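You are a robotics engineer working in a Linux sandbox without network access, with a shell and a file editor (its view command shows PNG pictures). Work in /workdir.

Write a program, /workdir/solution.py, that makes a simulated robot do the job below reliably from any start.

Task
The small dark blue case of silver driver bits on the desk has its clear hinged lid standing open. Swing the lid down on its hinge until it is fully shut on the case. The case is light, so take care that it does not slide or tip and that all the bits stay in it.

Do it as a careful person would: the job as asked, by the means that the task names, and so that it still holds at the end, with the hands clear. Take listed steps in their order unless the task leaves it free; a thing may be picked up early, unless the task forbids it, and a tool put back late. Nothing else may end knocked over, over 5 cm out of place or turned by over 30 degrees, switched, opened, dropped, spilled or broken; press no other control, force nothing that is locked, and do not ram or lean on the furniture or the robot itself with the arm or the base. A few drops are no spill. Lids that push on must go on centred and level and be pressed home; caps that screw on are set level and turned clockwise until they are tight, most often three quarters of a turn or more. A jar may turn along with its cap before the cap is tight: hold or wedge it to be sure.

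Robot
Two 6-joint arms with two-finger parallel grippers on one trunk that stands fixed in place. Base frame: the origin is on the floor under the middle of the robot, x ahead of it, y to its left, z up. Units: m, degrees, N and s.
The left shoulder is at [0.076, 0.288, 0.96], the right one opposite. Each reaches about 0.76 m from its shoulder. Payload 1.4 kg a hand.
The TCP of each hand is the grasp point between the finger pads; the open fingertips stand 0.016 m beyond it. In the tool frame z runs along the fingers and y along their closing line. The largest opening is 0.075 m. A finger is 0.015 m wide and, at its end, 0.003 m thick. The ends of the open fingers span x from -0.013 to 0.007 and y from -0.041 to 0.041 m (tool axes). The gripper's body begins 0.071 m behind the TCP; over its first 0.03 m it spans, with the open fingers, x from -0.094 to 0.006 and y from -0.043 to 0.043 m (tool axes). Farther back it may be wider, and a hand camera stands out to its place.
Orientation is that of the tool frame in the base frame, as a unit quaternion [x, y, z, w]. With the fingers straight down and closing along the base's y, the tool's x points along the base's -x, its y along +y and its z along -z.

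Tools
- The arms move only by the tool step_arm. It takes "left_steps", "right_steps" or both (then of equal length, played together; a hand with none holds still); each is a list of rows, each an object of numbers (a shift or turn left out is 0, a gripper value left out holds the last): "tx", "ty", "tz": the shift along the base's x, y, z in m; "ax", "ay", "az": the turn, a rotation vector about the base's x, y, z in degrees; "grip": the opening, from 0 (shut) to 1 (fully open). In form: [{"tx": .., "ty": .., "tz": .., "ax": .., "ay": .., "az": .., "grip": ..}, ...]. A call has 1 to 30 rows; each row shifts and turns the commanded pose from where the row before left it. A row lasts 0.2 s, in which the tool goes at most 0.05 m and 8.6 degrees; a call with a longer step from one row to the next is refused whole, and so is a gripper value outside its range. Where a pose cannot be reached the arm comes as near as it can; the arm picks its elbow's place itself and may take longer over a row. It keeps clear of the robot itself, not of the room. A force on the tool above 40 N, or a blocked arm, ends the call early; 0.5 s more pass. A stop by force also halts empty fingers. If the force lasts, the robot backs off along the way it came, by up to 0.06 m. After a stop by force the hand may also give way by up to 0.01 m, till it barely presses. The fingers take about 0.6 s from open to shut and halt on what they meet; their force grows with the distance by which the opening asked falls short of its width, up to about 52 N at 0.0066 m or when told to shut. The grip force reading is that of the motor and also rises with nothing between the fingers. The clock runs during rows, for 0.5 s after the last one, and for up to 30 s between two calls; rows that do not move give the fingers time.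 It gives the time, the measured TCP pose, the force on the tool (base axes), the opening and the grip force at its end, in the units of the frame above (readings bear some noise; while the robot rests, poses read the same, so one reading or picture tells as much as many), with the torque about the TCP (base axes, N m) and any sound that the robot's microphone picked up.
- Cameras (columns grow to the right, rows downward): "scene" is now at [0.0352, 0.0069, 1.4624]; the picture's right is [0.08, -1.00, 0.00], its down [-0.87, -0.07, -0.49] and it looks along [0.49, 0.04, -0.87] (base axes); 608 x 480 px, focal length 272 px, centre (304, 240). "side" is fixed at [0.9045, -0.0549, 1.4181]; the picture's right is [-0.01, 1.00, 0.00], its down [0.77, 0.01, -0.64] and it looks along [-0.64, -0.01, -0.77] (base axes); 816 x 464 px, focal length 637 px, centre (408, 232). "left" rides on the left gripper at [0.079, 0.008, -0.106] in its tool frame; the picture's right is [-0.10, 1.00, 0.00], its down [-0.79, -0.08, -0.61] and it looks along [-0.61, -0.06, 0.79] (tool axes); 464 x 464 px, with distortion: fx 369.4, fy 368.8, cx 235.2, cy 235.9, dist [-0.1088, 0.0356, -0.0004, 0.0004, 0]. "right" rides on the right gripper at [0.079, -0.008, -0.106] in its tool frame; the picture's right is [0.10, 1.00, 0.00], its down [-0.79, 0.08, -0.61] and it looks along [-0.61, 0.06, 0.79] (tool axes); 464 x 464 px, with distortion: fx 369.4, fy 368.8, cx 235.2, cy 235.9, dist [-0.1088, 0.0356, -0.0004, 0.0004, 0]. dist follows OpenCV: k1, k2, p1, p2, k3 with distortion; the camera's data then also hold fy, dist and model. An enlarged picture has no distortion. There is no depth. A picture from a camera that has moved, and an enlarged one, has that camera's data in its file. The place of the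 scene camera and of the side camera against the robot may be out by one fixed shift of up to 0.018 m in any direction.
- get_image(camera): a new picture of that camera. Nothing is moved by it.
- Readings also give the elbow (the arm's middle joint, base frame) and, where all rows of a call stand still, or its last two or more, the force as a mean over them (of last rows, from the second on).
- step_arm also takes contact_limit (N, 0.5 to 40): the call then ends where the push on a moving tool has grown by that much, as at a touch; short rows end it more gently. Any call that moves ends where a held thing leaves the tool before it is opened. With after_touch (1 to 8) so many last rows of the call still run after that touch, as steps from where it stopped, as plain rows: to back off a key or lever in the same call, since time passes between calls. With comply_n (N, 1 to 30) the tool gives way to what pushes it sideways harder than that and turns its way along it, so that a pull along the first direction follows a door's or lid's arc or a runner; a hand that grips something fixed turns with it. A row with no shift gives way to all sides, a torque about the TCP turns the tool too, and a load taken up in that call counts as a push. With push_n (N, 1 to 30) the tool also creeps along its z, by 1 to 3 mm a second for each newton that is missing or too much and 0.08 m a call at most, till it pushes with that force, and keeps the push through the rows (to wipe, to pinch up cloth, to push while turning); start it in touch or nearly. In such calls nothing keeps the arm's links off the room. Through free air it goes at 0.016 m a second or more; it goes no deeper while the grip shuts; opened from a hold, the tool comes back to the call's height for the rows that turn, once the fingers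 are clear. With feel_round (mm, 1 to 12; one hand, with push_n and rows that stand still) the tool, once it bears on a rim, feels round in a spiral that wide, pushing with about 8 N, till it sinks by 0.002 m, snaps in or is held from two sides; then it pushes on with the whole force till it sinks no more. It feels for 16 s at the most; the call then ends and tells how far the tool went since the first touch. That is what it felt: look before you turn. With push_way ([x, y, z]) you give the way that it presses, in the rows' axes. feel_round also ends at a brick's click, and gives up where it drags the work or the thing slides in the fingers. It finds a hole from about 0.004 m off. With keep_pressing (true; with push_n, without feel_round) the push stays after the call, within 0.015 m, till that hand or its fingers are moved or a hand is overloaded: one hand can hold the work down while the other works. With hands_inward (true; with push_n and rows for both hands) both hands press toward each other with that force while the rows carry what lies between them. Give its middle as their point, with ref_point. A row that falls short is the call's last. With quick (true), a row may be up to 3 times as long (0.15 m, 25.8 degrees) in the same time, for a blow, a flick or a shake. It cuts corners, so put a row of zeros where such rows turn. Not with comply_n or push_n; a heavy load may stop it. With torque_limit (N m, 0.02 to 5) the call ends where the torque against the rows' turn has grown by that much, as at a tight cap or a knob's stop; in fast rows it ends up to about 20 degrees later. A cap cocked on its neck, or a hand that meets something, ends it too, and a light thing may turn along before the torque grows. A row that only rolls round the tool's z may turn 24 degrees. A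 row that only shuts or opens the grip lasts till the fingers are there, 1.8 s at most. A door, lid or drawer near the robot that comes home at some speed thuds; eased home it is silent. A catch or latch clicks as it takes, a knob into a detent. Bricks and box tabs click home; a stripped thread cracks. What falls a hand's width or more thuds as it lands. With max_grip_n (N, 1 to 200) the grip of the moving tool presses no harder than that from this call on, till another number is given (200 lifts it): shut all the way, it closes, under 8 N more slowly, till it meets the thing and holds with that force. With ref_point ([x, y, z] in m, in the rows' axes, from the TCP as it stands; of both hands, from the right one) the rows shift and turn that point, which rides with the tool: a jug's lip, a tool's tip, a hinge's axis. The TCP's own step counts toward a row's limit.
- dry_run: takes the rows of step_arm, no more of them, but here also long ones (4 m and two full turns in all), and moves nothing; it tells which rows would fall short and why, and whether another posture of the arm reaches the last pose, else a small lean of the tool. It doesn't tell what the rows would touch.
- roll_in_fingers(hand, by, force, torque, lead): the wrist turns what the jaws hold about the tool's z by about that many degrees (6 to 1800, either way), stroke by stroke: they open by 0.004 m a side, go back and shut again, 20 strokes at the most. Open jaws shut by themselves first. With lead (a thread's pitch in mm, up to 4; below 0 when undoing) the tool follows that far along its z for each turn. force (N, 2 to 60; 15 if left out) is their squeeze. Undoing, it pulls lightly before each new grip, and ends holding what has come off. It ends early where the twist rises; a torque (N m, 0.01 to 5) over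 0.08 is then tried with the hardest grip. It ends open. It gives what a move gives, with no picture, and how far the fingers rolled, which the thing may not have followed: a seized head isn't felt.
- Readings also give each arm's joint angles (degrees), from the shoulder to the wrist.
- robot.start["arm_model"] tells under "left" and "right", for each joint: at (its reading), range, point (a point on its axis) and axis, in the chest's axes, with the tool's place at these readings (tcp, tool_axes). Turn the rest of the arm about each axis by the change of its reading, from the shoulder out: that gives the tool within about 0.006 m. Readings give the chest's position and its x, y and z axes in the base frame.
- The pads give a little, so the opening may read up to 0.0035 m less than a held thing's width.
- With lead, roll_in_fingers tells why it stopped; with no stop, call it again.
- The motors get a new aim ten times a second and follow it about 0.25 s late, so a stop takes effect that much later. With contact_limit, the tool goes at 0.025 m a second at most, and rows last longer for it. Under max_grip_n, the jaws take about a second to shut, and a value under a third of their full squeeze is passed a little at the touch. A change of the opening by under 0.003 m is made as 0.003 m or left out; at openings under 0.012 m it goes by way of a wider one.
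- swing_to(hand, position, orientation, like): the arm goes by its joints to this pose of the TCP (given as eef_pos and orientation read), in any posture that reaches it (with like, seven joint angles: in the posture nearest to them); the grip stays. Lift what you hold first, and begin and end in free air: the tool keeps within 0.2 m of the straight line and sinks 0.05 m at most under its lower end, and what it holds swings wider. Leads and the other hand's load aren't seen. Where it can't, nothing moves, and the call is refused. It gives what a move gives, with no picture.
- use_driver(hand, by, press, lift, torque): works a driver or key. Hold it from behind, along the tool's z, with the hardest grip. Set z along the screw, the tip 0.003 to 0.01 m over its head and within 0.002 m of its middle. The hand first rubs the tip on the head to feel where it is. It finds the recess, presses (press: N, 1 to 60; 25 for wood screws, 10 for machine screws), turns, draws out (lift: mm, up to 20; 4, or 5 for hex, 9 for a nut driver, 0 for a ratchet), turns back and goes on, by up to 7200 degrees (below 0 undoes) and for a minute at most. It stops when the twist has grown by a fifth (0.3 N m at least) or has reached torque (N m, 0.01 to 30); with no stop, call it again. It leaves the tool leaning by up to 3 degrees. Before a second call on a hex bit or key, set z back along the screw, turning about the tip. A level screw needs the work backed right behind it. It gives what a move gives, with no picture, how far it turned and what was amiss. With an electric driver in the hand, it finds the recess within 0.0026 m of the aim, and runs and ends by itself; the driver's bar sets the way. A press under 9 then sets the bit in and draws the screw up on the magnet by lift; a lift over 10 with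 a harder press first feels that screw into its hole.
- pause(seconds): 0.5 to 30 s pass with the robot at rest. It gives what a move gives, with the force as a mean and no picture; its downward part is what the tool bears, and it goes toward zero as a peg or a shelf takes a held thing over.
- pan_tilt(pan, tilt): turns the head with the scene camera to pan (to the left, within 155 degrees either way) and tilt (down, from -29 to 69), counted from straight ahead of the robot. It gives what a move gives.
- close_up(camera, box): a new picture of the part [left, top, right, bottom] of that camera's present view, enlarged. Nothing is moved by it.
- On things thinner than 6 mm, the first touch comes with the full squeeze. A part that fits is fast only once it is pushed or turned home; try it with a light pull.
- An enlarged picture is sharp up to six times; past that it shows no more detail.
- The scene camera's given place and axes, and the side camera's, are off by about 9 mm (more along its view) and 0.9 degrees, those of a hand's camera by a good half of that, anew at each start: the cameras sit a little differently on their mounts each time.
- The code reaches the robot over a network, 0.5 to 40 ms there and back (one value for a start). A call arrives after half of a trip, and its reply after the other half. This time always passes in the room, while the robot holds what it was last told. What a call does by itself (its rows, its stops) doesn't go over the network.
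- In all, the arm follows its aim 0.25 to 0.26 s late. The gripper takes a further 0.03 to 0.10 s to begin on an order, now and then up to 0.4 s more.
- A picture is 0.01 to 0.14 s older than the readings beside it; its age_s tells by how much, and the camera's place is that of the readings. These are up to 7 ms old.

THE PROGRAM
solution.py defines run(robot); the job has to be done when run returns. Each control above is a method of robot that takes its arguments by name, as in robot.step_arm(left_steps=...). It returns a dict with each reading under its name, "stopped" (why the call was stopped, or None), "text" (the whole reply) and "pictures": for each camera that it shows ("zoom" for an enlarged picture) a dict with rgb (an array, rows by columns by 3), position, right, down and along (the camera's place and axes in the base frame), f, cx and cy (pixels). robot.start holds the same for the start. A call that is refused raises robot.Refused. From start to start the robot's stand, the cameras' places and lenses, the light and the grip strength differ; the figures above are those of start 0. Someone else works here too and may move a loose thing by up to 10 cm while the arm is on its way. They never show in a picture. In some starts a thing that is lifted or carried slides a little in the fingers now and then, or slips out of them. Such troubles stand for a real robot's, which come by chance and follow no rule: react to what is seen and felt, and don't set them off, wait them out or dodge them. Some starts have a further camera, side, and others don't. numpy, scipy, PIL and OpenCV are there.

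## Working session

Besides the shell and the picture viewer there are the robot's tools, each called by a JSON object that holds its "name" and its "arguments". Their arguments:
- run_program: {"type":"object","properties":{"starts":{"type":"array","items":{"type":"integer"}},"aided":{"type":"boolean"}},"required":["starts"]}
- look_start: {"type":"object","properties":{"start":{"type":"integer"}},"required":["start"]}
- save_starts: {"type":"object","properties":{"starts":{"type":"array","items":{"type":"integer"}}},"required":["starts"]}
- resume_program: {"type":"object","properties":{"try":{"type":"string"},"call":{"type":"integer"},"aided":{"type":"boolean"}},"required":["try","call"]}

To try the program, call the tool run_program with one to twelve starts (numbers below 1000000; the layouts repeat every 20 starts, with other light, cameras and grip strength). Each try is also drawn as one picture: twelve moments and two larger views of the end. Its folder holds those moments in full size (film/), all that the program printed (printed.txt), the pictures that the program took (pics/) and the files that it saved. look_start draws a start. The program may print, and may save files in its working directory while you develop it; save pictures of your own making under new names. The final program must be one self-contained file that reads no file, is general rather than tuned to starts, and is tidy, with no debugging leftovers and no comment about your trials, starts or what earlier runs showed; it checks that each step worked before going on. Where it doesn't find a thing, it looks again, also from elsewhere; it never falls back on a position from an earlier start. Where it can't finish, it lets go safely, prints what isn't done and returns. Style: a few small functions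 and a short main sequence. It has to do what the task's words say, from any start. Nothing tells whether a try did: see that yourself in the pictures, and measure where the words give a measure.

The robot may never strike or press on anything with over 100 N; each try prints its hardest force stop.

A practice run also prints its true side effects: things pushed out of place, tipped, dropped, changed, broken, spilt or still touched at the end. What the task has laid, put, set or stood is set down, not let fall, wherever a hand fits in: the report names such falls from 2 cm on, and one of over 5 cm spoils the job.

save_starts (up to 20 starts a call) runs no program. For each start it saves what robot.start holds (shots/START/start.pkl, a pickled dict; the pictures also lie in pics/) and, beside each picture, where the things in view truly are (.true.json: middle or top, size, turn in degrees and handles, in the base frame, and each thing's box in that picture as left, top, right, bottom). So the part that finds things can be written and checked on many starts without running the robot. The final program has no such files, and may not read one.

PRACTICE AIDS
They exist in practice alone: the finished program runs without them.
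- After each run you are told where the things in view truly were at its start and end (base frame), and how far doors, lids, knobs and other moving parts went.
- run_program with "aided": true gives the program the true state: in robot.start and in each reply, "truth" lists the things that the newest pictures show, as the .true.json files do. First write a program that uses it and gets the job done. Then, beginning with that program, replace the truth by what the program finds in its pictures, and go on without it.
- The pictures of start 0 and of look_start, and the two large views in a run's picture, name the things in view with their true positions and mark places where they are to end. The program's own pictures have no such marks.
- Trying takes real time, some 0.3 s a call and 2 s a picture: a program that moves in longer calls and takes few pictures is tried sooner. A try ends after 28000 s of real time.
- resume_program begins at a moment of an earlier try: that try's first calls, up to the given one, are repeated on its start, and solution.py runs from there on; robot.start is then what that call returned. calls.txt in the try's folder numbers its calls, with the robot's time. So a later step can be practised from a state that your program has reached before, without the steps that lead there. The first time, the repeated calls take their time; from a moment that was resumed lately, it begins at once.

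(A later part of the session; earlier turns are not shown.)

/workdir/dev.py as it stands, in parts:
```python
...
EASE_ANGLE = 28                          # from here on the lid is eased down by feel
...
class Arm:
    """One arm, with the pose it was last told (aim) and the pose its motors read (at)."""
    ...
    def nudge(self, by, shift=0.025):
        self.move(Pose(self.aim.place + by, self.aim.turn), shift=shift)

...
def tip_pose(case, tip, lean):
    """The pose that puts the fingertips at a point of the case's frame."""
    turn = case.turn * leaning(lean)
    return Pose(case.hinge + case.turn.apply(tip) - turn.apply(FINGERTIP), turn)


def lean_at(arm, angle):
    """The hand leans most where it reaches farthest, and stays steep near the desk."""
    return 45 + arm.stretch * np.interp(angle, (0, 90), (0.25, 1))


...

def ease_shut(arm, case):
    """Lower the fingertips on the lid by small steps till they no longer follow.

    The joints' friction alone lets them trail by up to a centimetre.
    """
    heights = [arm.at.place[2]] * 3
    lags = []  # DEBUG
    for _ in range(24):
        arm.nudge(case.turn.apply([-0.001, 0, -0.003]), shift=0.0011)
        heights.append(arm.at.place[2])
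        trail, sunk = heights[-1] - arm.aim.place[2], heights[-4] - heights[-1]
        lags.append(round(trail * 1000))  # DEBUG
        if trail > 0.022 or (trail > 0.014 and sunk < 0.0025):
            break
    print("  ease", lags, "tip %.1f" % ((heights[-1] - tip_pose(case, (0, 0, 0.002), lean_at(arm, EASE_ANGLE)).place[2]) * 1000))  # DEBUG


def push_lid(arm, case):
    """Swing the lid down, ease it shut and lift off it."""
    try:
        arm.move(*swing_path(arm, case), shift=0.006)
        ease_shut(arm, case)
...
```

View /workdir/b.png

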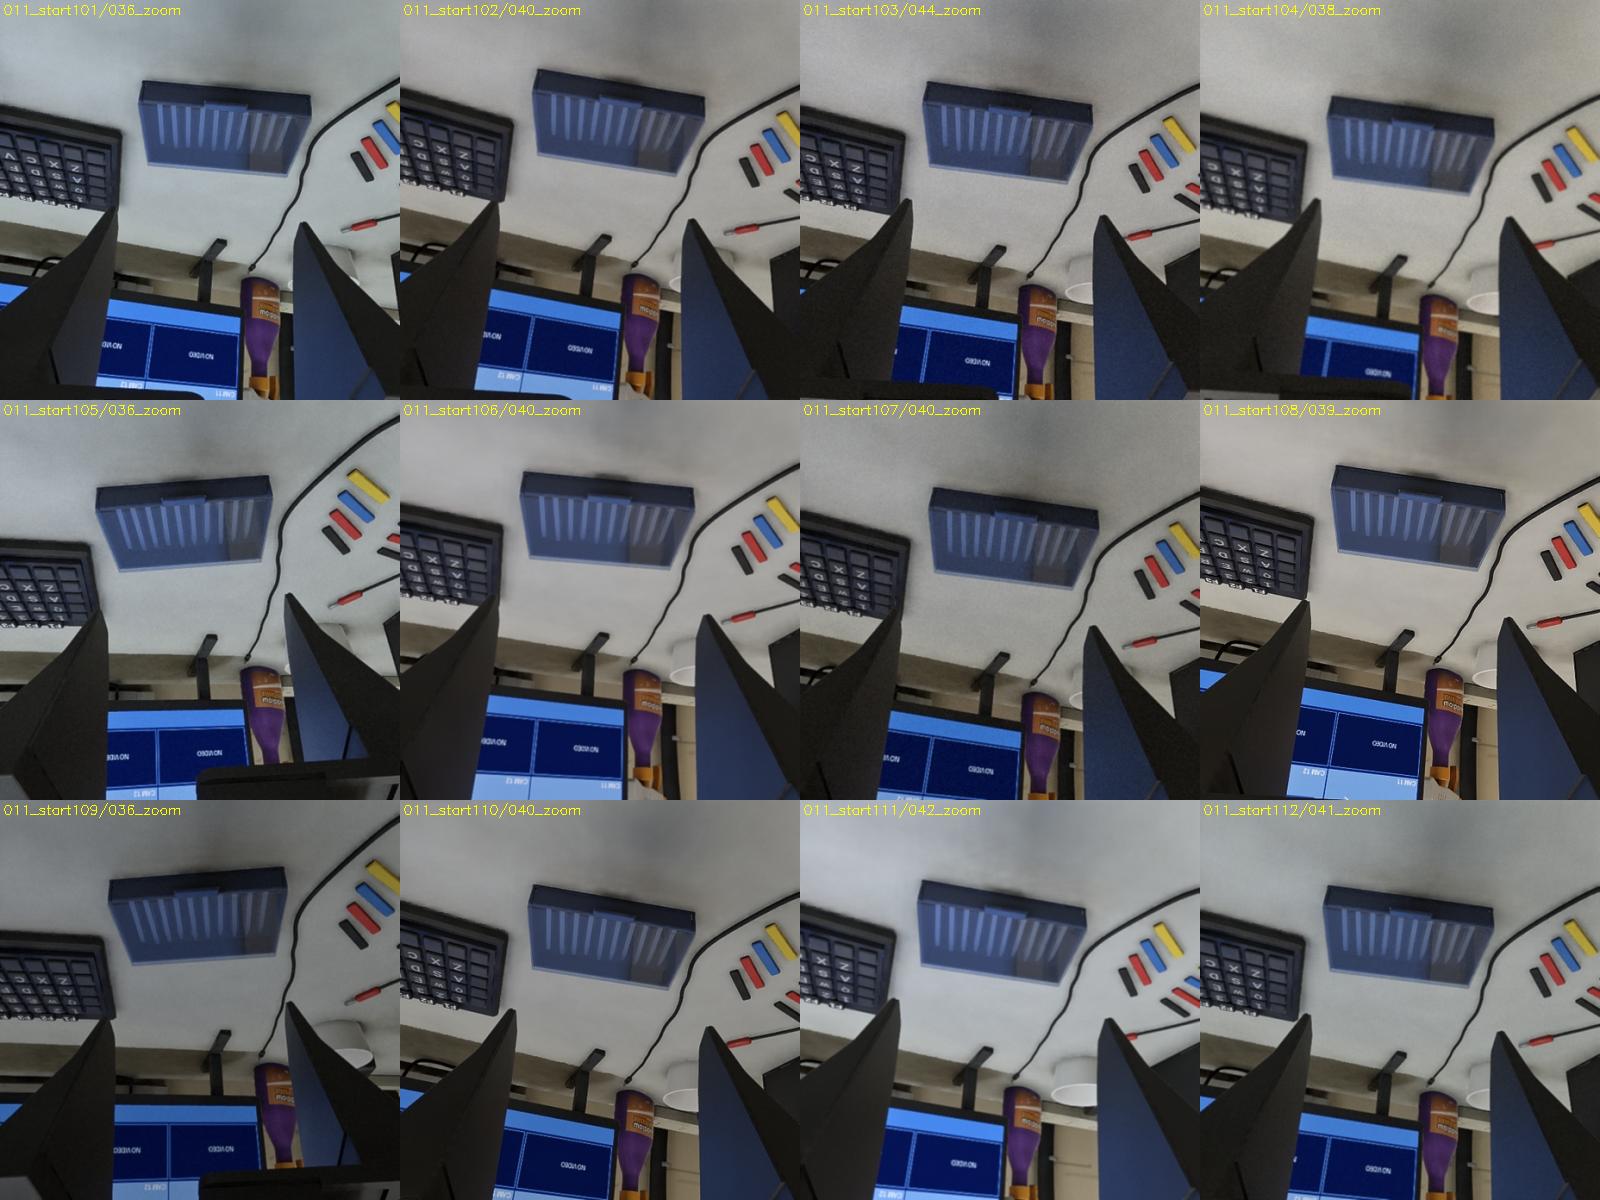

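View /workdir/runs/011_start104/film.png

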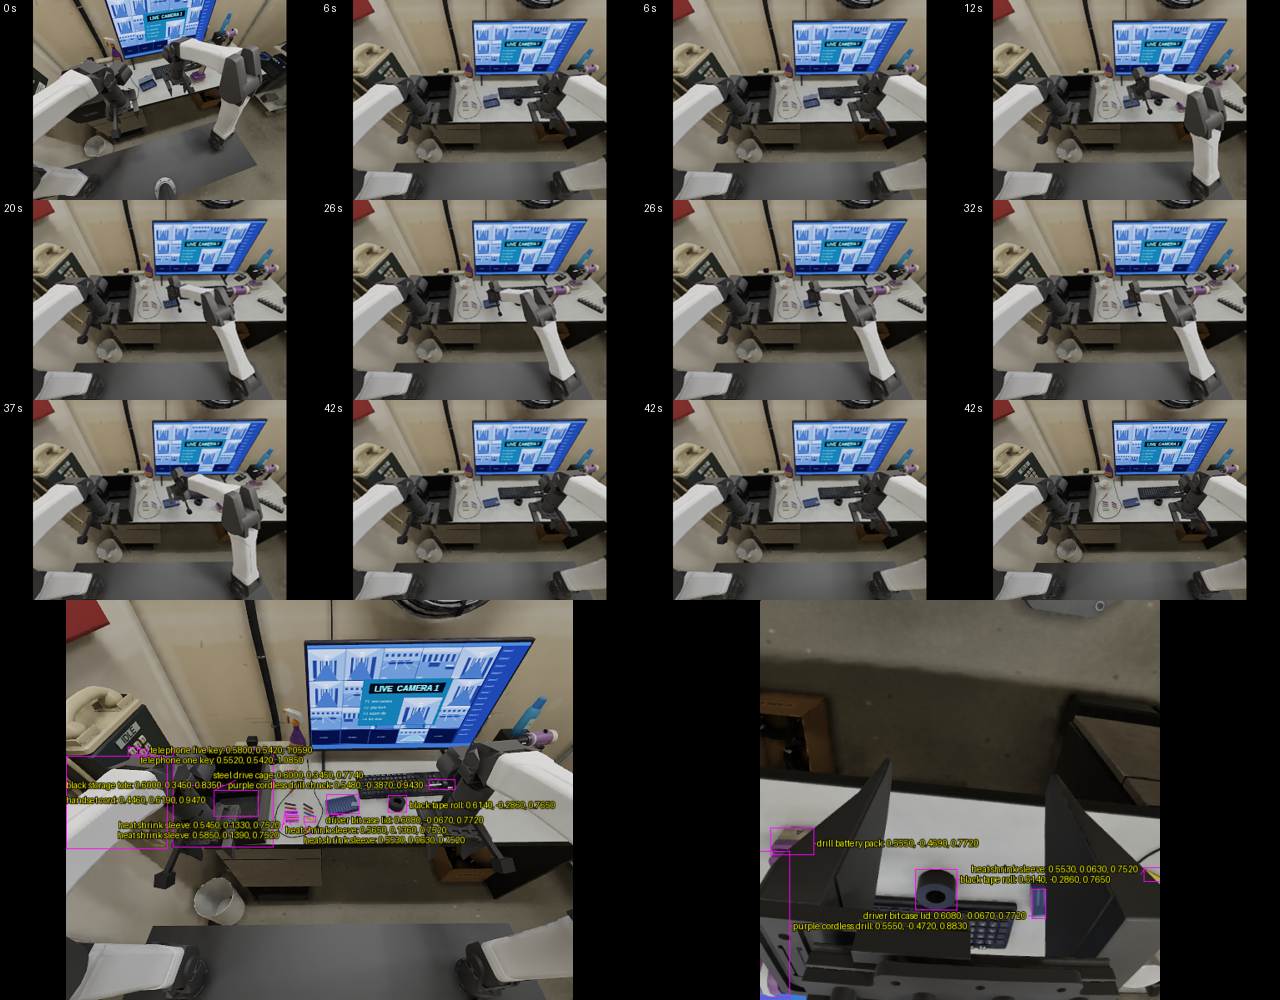

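```bash
cd /workdir && cp solution.py final_v1.py && grep -n "DEBUG" dev.py; cat mk.py; cat faults.py; cat showlog.py
```

```text
153:    print("    tab clarity %.2f" % scores.max())  # DEBUG
164:    print("    support %.2f" % support)  # DEBUG
206:            if reply.get("heard"): print("  heard", reply["heard"])  # DEBUG
266:            print("  arm", arm.hand, stretch)  # DEBUG
280:            print("  head", case.hinge.round(4), case.turn.as_rotvec(degrees=True).round(1), case.angle)  # DEBUG
308:    print("  hand", (arm.at.place + arm.skew.inv().apply(seen.hinge - arm.at.place)).round(4), arm.skew.as_rotvec(degrees=True).round(1), seen.angle)  # DEBUG
334:    print("  hover", found and round(rises[found, 2] * 1000, 1))  # DEBUG
346:    lags = []  # DEBUG
351:        lags.append(round(trail * 1000))  # DEBUG
354:    print("  ease", lags, "tip %.1f" % ((heights[-1] - tip_pose(case, (0, 0, 0.002), lean_at(arm, EASE_ANGLE)).place[2]) * 1000))  # DEBUG
import sys,pickle
modes=eval(sys.argv[1])
M={round(pickle.load(open(f'shots/{s}/start.pkl','rb'))['head pan, tilt'][0]*10):m for s,m in modes.items()}
assert len(M)==len(modes)
open('solution.py','w').write(open('dev.py').read()+'\nMODES=%r\n'%M+open('faults.py').read())

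# ---- practice-only fault injection
_run, _survey, _inspect, _ease, _swing, _choose, _lean = run, survey, inspect, ease_shut, swing_path, choose_arm, lean_at
def run(robot):
    import zlib
    g=globals(); n={'s':0,'i':0,'e':0}
    key=round(robot.start['head pan, tilt'][0]*10)
    mode=MODES[key]
    print('MODE',key,mode)
    def truth():
        t={x['name']:x for x in robot.get_image(camera='scene').get('truth',[])}
        return t.get('driver bit case lid',{}).get('now')
    if 'head' in mode:
        def sv(robot):
            c=_survey(robot);n['s']+=1
            return c._replace(hinge=c.hinge+[*mode['head'],0]) if n['s']==1 else c
        g['survey']=sv
    def ins(arm,case):
        c=_inspect(arm,case);n['i']+=1;print('   true angle',truth())
        if 'hand' in mode and n['i']<=len(mode['hand']) and c: c=c._replace(hinge=c.hinge+c.turn.apply([*mode['hand'][n['i']-1],0]))
        return c
    g['inspect']=ins
    if 'ajar' in mode:
        _push=push_lid
        def pl(arm,case):
            n['e']+=1
            if n['e']>len(mode['ajar']): return _push(arm,case)
            arm.move(*[push_pose(arm,case,x) for x in np.linspace(max(case.angle+15,28),mode['ajar'][n['e']-1],8)],shift=.006)
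            arm.nudge(case.turn.apply([0.008, 0, 0.055]))
        g['push_lid']=pl
    if 'blind' in mode:
        g['find_case']=lambda *a,**k:None
    if 'arm' in mode:
        g['choose_arm']=lambda arms,case,spare:_choose([a for a in arms if a.hand==mode['arm']],case,spare)
    if 'stretch' in mode:
        g['lean_at']=lambda arm,angle:45+mode['stretch']*np.interp(angle,(0,90),(.25,1))
    g['ROUNDS']=9
    _run(robot)
import sys,pickle,cv2,numpy as np
out,cols,w,tags=sys.argv[1],int(sys.argv[2]),int(sys.argv[3]),sys.argv[4].split(',');ims=[]
for r in sys.argv[5:]:
  for e in pickle.load(open(f'{r}/log.pkl','rb')):
    if e['tag'] not in tags: continue
    im=e['pic']['rgb'][:,:,::-1]
    if e['pic']['down'][2]>0: im=im[::-1,::-1]
    h=int(w*im.shape[0]/im.shape[1]) if not ims else ims[0].shape[0]
    im=cv2.resize(np.ascontiguousarray(im),(w,h),interpolation=cv2.INTER_AREA);cv2.putText(im,f"{r[5:]} {e['tag']} {e['truth'][0]}",(3,14),0,.5,(0,255,255),1);ims.append(im)
while len(ims)%cols:ims.append(ims[0]*0)
cv2.imwrite(out,np.vstack([np.hstack(ims[i:i+cols]) for i in range(0,len(ims),cols)]))
```

```bash
cd /workdir && cat > trace.py <<'E'

# ---- practice-only trace
_move, _push = Arm.move, push_lid
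ON=[0]
def _truth(arm,tag):
    t={x['name']:x for x in arm.robot.get_image(camera=arm.hand).get('truth',[])}
    if 'driver bit case lid' not in t: t={x['name']:x for x in arm.robot.get_image(camera='scene').get('truth',[])}
    l=t.get('driver bit case lid',{})
    c=t.get('driver bit case',{})
    print(tag,'lid',l.get('middle'),l.get('now'),'case',c.get('middle'),'at',(arm.at.place*1000).round(1),'err',((arm.at.place-arm.aim.place)*1000).round(1))
def move(self,*p,**k):
    _move(self,*p,**k)
    if ON[0]: _truth(self,'   ')
Arm.move=move
def push_lid(arm,case):
    ON[0]=1; _truth(arm,'pre'); _push(arm,case); ON[0]=0
E
cat dev.py trace.py > solution.py
```

```text
(no output)
```

{"name": "run_program", "arguments": {"starts": [104,110], "aided": true}}

```text
start 104: the program ran to its end; ended at 42 s after 48 calls; force stops 0; side effects: none; picture: runs/012_start104/film.png
truly, at the start (base frame, m): driver bit case lid middle [0.631, -0.062, 0.808], turned to 75.0 degrees (shut 0.0, open 100.0); purple cordless drill chuck middle [0.548, -0.387, 0.943], turned to -0.0 degrees (shut 0.0, open 360.0); purple cordless drill trigger middle [0.554, -0.454, 0.901], slid to -0.0 (shut 0.0, open 0.008); black tape roll middle [0.614, -0.286, 0.765], turned 180.0 degrees; size ten driver bit middle [0.615, -0.116, 0.756], turned 13.0 degrees; size seven driver bit middle [0.607, -0.085, 0.756], turned 13.0 degrees; size eight driver bit middle [0.612, -0.095, 0.756], turned 14.0 degrees; size nine driver bit middle [0.616, -0.105, 0.756], turned 15.0 degrees; size six driver bit middle [0.608, -0.073, 0.756], turned 15.0 degrees; size five driver bit middle [0.604, -0.063, 0.756], turned 14.0 degrees; size four driver bit middle [0.599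, -0.053, 0.756], turned 13.0 degrees; driver bit case middle [0.605, -0.068, 0.76], turned -76.0 degrees; purple cordless drill middle [0.555, -0.472, 0.883], turned -175.0 degrees; size three driver bit middle [0.6, -0.041, 0.756], turned 15.0 degrees; size two driver bit middle [0.596, -0.031, 0.756], turned 14.0 degrees; size one driver bit middle [0.591, -0.021, 0.756], turned 13.0 degrees
truly, at the end (base frame, m): driver bit case lid middle [0.608, -0.067, 0.772], turned to -0.0 degrees (shut 0.0, open 100.0); purple cordless drill chuck middle [0.548, -0.387, 0.943], turned to -0.0 degrees (shut 0.0, open 360.0); purple cordless drill trigger middle [0.554, -0.454, 0.901], slid to -0.0 (shut 0.0, open 0.008); purple cordless drill direction switch middle [0.557, -0.494, 0.975], turned to 20.0 degrees (shut -20.0, open 20.0); purple cordless drill middle [0.555, -0.472, 0.883], turned -175.0 degrees; black storage tote middle [0.6, 0.345, 0.835], turned -177.0 degrees; heat shrink sleeve middle [0.545, 0.133, 0.752], turned -88.0 degrees; handset cord middle [0.446, 0.619, 0.947]; heat shrink sleeve middle [0.565, 0.136, 0.752], turned -92.0 degrees; telephone one key middle [0.552, 0.542, 1.085], slid to -0.0 (shut 0.0, open 0.003); steel drive cage middle [0.6, 0.345, 0.774], turned -175.0 degrees; drill battery pack middle [0.555, -0.469, 0.772], turned -175.0 degrees; black tape roll middle [0.614, -0.286, 0.765], turned 180.0 degrees; heat shrink sleeve middle [0.585, 0.139, 0.752], turned -96.0 degrees; telephone five key middle [0.58, 0.542, 1.059], slid to -0.0 (shut 0.0, open 0.003); heat shrink sleeve middle [0.553, 0.063, 0.752], turned -114.0 degrees
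truly, parts that move: driver bit case lid turns from 0 (shut) to 100 (open) degrees: 75 at the start, -0 to 75 on the way, -0 at the end; purple cordless drill chuck turns from 0 (shut) to 360 (open) degrees: -0 at the start, -0 to -0 on the way, -0 at the end; purple cordless drill trigger slides from 0 (shut) to 8 (open) mm: -0 at the start, -0 to -0 on the way, -0 at the end; purple cordless drill direction switch turns from -20 (shut) to 20 (open) degrees: 20 at the start, 20 to 20 on the way, 20 at the end; telephone one key slides from 0 (shut) to 3 (open) mm: -0 at the start, -0 to -0 on the way, -0 at the end; telephone five key slides from 0 (shut) to 3 (open) mm: -0 at the start, -0 to -0 on the way, -0 at the end
    support 1.00
    tab clarity 0.64
  head [ 0.6574 -0.0843  0.7695] [ 0.   0.  14.7] 76.25
  arm right 0
    support 1.00
    tab clarity 1.07
  hand [ 0.6509 -0.0471  0.7754] [ 1.5 -1.1 -1.1] 75.0
    support 1.00
    tab clarity 1.14
  hand [ 0.6494 -0.0446  0.7764] [ 1.6 -0.8 -1.4] 74.75
  arm right 0
    tab clarity 1.26
  hover 0.7
pre lid None 75.0 case None at [619.8 -49.2 910.1] err [-4.3  2.1  4.6]
    lid None 15.0 case None at [599.3 -59.3 809.5] err [-0.9 -1.8 -6.9]
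    lid None 11.3 case None at [597.8 -59.3 807.2] err [-1.4 -1.5 -6.2]
    lid None 7.5 case None at [596.9 -59.8 804.5] err [-1.3 -1.8 -5.9]
    lid None 3.0 case None at [595.5 -60.2 801.8] err [-1.7 -1.9 -5.6]
    lid None 2.1 case None at [595.5 -60.3 801.1] err [-0.8 -1.8 -3.3]
    lid None 1.1 case None at [595.9 -59.9 800.2] err [ 0.6 -1.1 -1.2]
  heard thud
    lid None -0.0 case None at [595.5 -59.6 799.1] err [ 1.2 -0.6  0.7]
    lid None -0.0 case None at [595.9 -59.8 798.6] err [ 2.5 -0.5  3.2]
    lid None -0.0 case None at [597.1 -59.4 798.7] err [4.7 0.1 6.3]
    lid None -0.0 case None at [597.9 -58.9 798.6] err [6.5 0.9 9.2]
    lid None -0.0 case None at [598.8 -58.1 798.4] err [ 8.3  1.9 12. ]
    lid None -0.0 case None at [599.1 -57.7 798.3] err [ 9.6  2.6 14.9]
  ease [-6, -6, -6, -3, -1, 1, 3, 6, 9, 12, 15] tip 3.7
    lid None -0.0 case None at [593.6 -62.3 825. ] err [ -3.6  -4.  -13.4]
    support 1.00
    tab clarity 0.27
  hand [ 0.6505 -0.0442  0.779 ] [ 2.  -0.9 -1.2] -0.75
The lid is shut.

start 110: the program ran to its end; ended at 44 s after 52 calls; force stops 0; side effects: none; picture: runs/012_start110/film.png
truly, at the start (base frame, m): driver bit case lid middle [0.581, -0.012, 0.808], turned to 75.0 degrees (shut 0.0, open 100.0); purple cordless drill chuck middle [0.498, -0.337, 0.943], turned to -0.0 degrees (shut 0.0, open 360.0); heat shrink sleeve middle [0.503, 0.113, 0.752], turned -114.0 degrees; heat shrink sleeve middle [0.495, 0.183, 0.752], turned -88.0 degrees; purple cordless drill trigger middle [0.504, -0.404, 0.901], slid to -0.0 (shut 0.0, open 0.008); heat shrink sleeve middle [0.523, 0.116, 0.752], turned -118.0 degrees; heat shrink sleeve middle [0.515, 0.186, 0.752], turned -92.0 degrees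; black tape roll middle [0.564, -0.236, 0.765], turned 180.0 degrees; heat shrink sleeve middle [0.543, 0.119, 0.752], turned -122.0 degrees; heat shrink sleeve middle [0.535, 0.189, 0.752], turned -96.0 degrees; purple cordless drill middle [0.505, -0.422, 0.883], turned -175.0 degrees; size ten driver bit middle [0.565, -0.066, 0.756], turned 13.0 degrees; size one driver bit middle [0.541, 0.029, 0.756], turned 13.0 degrees; size seven driver bit middle [0.557, -0.035, 0.756], turned 13.0 degrees; size eight driver bit middle [0.562, -0.045, 0.756], turned 14.0 degrees; size nine driver bit middle [0.566, -0.055, 0.756], turned 15.0 degrees
truly, at the end (base frame, m): driver bit case lid middle [0.557, -0.017, 0.772], turned to -0.0 degrees (shut 0.0, open 100.0); purple cordless drill chuck middle [0.498, -0.337, 0.943], turned to -0.0 degrees (shut 0.0, open 360.0); purple cordless drill trigger middle [0.504, -0.404, 0.901], slid to -0.0 (shut 0.0, open 0.008); purple cordless drill middle [0.505, -0.422, 0.883], turned -175.0 degrees; heat shrink sleeve middle [0.495, 0.183, 0.752], turned -88.0 degrees; black storage tote middle [0.55, 0.395, 0.835], turned -177.0 degrees; heat shrink sleeve middle [0.515, 0.186, 0.752], turned -92.0 degrees; drill battery pack middle [0.505, -0.419, 0.772], turned -175.0 degrees; heat shrink sleeve middle [0.535, 0.189, 0.752], turned -96.0 degrees; heat shrink sleeve middle [0.503, 0.113, 0.752], turned -114.0 degrees; black tape roll middle [0.564, -0.236, 0.765], turned 180.0 degrees; heat shrink sleeve middle [0.555, 0.192, 0.752], turned -100.0 degrees; steel drive cage middle [0.55, 0.395, 0.774], turned -175.0 degrees; heat shrink sleeve middle [0.523, 0.116, 0.752], turned -118.0 degrees; heat shrink sleeve middle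 [0.543, 0.119, 0.752], turned -122.0 degrees; heat shrink sleeve middle [0.575, 0.195, 0.752], turned -104.0 degrees
truly, parts that move: driver bit case lid turns from 0 (shut) to 100 (open) degrees: 75 at the start, -0 to 75 on the way, -0 at the end; purple cordless drill chuck turns from 0 (shut) to 360 (open) degrees: -0 at the start, -0 to -0 on the way, -0 at the end; purple cordless drill trigger slides from 0 (shut) to 8 (open) mm: -0 at the start, -0 to -0 on the way, -0 at the end
    support 1.00
    tab clarity 0.51
  head [ 0.6115 -0.0126  0.7657] [ 0.   0.  14.3] 76.0
  arm right 0
    support 1.00
    tab clarity 1.34
  hand [0.5971 0.0028 0.7839] [ 2.6 -1.1 -2.4] 74.25
    support 1.00
    tab clarity 1.32
  hand [0.5951 0.0063 0.7845] [ 2.5 -1.2 -2.4] 74.25
  arm right 0
    tab clarity 1.23
  hover 0.0
pre lid None 75.0 case None at [5.655e+02 6.000e-01 9.175e+02] err [-3.6  0.9  4.1]
    lid None 19.3 case None at [544.8  -8.1 816.6] err [-0.9 -1.8 -7.9]
    lid None 15.6 case None at [543.6  -8.6 814.1] err [-1.2 -2.1 -7.4]
    lid None 14.1 case None at [543.3  -8.7 812.7] err [-0.5 -1.9 -5.8]
    lid None 12.1 case None at [543.   -9.  811.1] err [ 0.2 -2.  -4.4]
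    lid None 9.8 case None at [542.4  -8.9 809.8] err [ 0.6 -1.6 -2.7]
    lid None 7.8 case None at [541.4  -8.8 808.1] err [ 0.5 -1.3 -1.4]
    lid None 5.3 case None at [540.7  -8.6 806.2] err [ 0.8 -0.8 -0.3]
    lid None 4.3 case None at [540.2  -8.  805.3] err [1.3 0.  1.8]
    lid None 3.1 case None at [540.   -8.2 804.5] err [2.  0.1 4. ]
  heard thud
    lid None 0.1 case None at [538.9  -8.6 802. ] err [ 1.9 -0.1  4.5]
    lid None -0.0 case None at [539.7  -8.3 801.7] err [3.7 0.4 7.2]
    lid None -0.0 case None at [540.   -7.8 801.4] err [4.9 1.2 9.9]
    lid None -0.0 case None at [540.5  -7.6 801.2] err [ 6.4  1.6 12.7]
    lid None -0.0 case None at [541.6  -6.9 801.3] err [ 8.5  2.6 15.8]
  ease [-7, -6, -4, -3, -1, 0, 2, 4, 5, 7, 10, 13, 16] tip -1.5
    lid None -0.0 case None at [538.8 -11.2 829.1] err [ -2.1  -3.7 -11.4]
    support 1.00
    tab clarity 0.30
  hand [0.5965 0.0063 0.7874] [ 3.  -0.9 -2.3] -0.5
The lid is shut.
```

```bash
cd /workdir && cp dev.py dev_v1.py && python3 - <<'E'
s=open('dev.py').read()
a=s.index("def ease_shut"); b=s.index("def push_lid")
new='''def ease_shut(arm, case):
    """Lower the fingertips on the lid by small steps till they no longer follow.

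    The joints' friction alone lets them trail by up to a centimetre. A soft arm creeps outward
    as it presses and would drag the case along, so each step takes that creep back.
    """
    ahead = case.turn.apply([1, 0, 0])
    places = [arm.at.place] * 3
    lags = []  # DEBUG
    for _ in range(24):
        creep = (places[-1] - min(places, key=ahead.dot)) * (1, 1, 0)
        arm.nudge(case.turn.apply([-0.001, 0, -0.003]) - creep, shift=0.0011)
        places.append(arm.at.place)
        trail, sunk = places[-1][2] - arm.aim.place[2], places[-4][2] - places[-1][2]
        lags.append((round(trail * 1000), round(float((places[-1] - places[0]) @ ahead) * 1000, 1)))  # DEBUG
        if trail > 0.022 or (trail > 0.014 and sunk < 0.0025):
            break
    print("  ease", lags, "tip %.1f" % ((places[-1][2] - tip_pose(case, (0, 0, 0.002), lean_at(arm, EASE_ANGLE)).place[2]) * 1000))  # DEBUG


'''
s=s[:a]+new+s[b:]
s=s.replace('    print("    tab clarity %.2f" % scores.max())  # DEBUG\n','').replace('    print("    support %.2f" % support)  # DEBUG\n','')
open('dev.py','w').write(s)
E
cp dev.py solution.py
```

```text
(no output)
```

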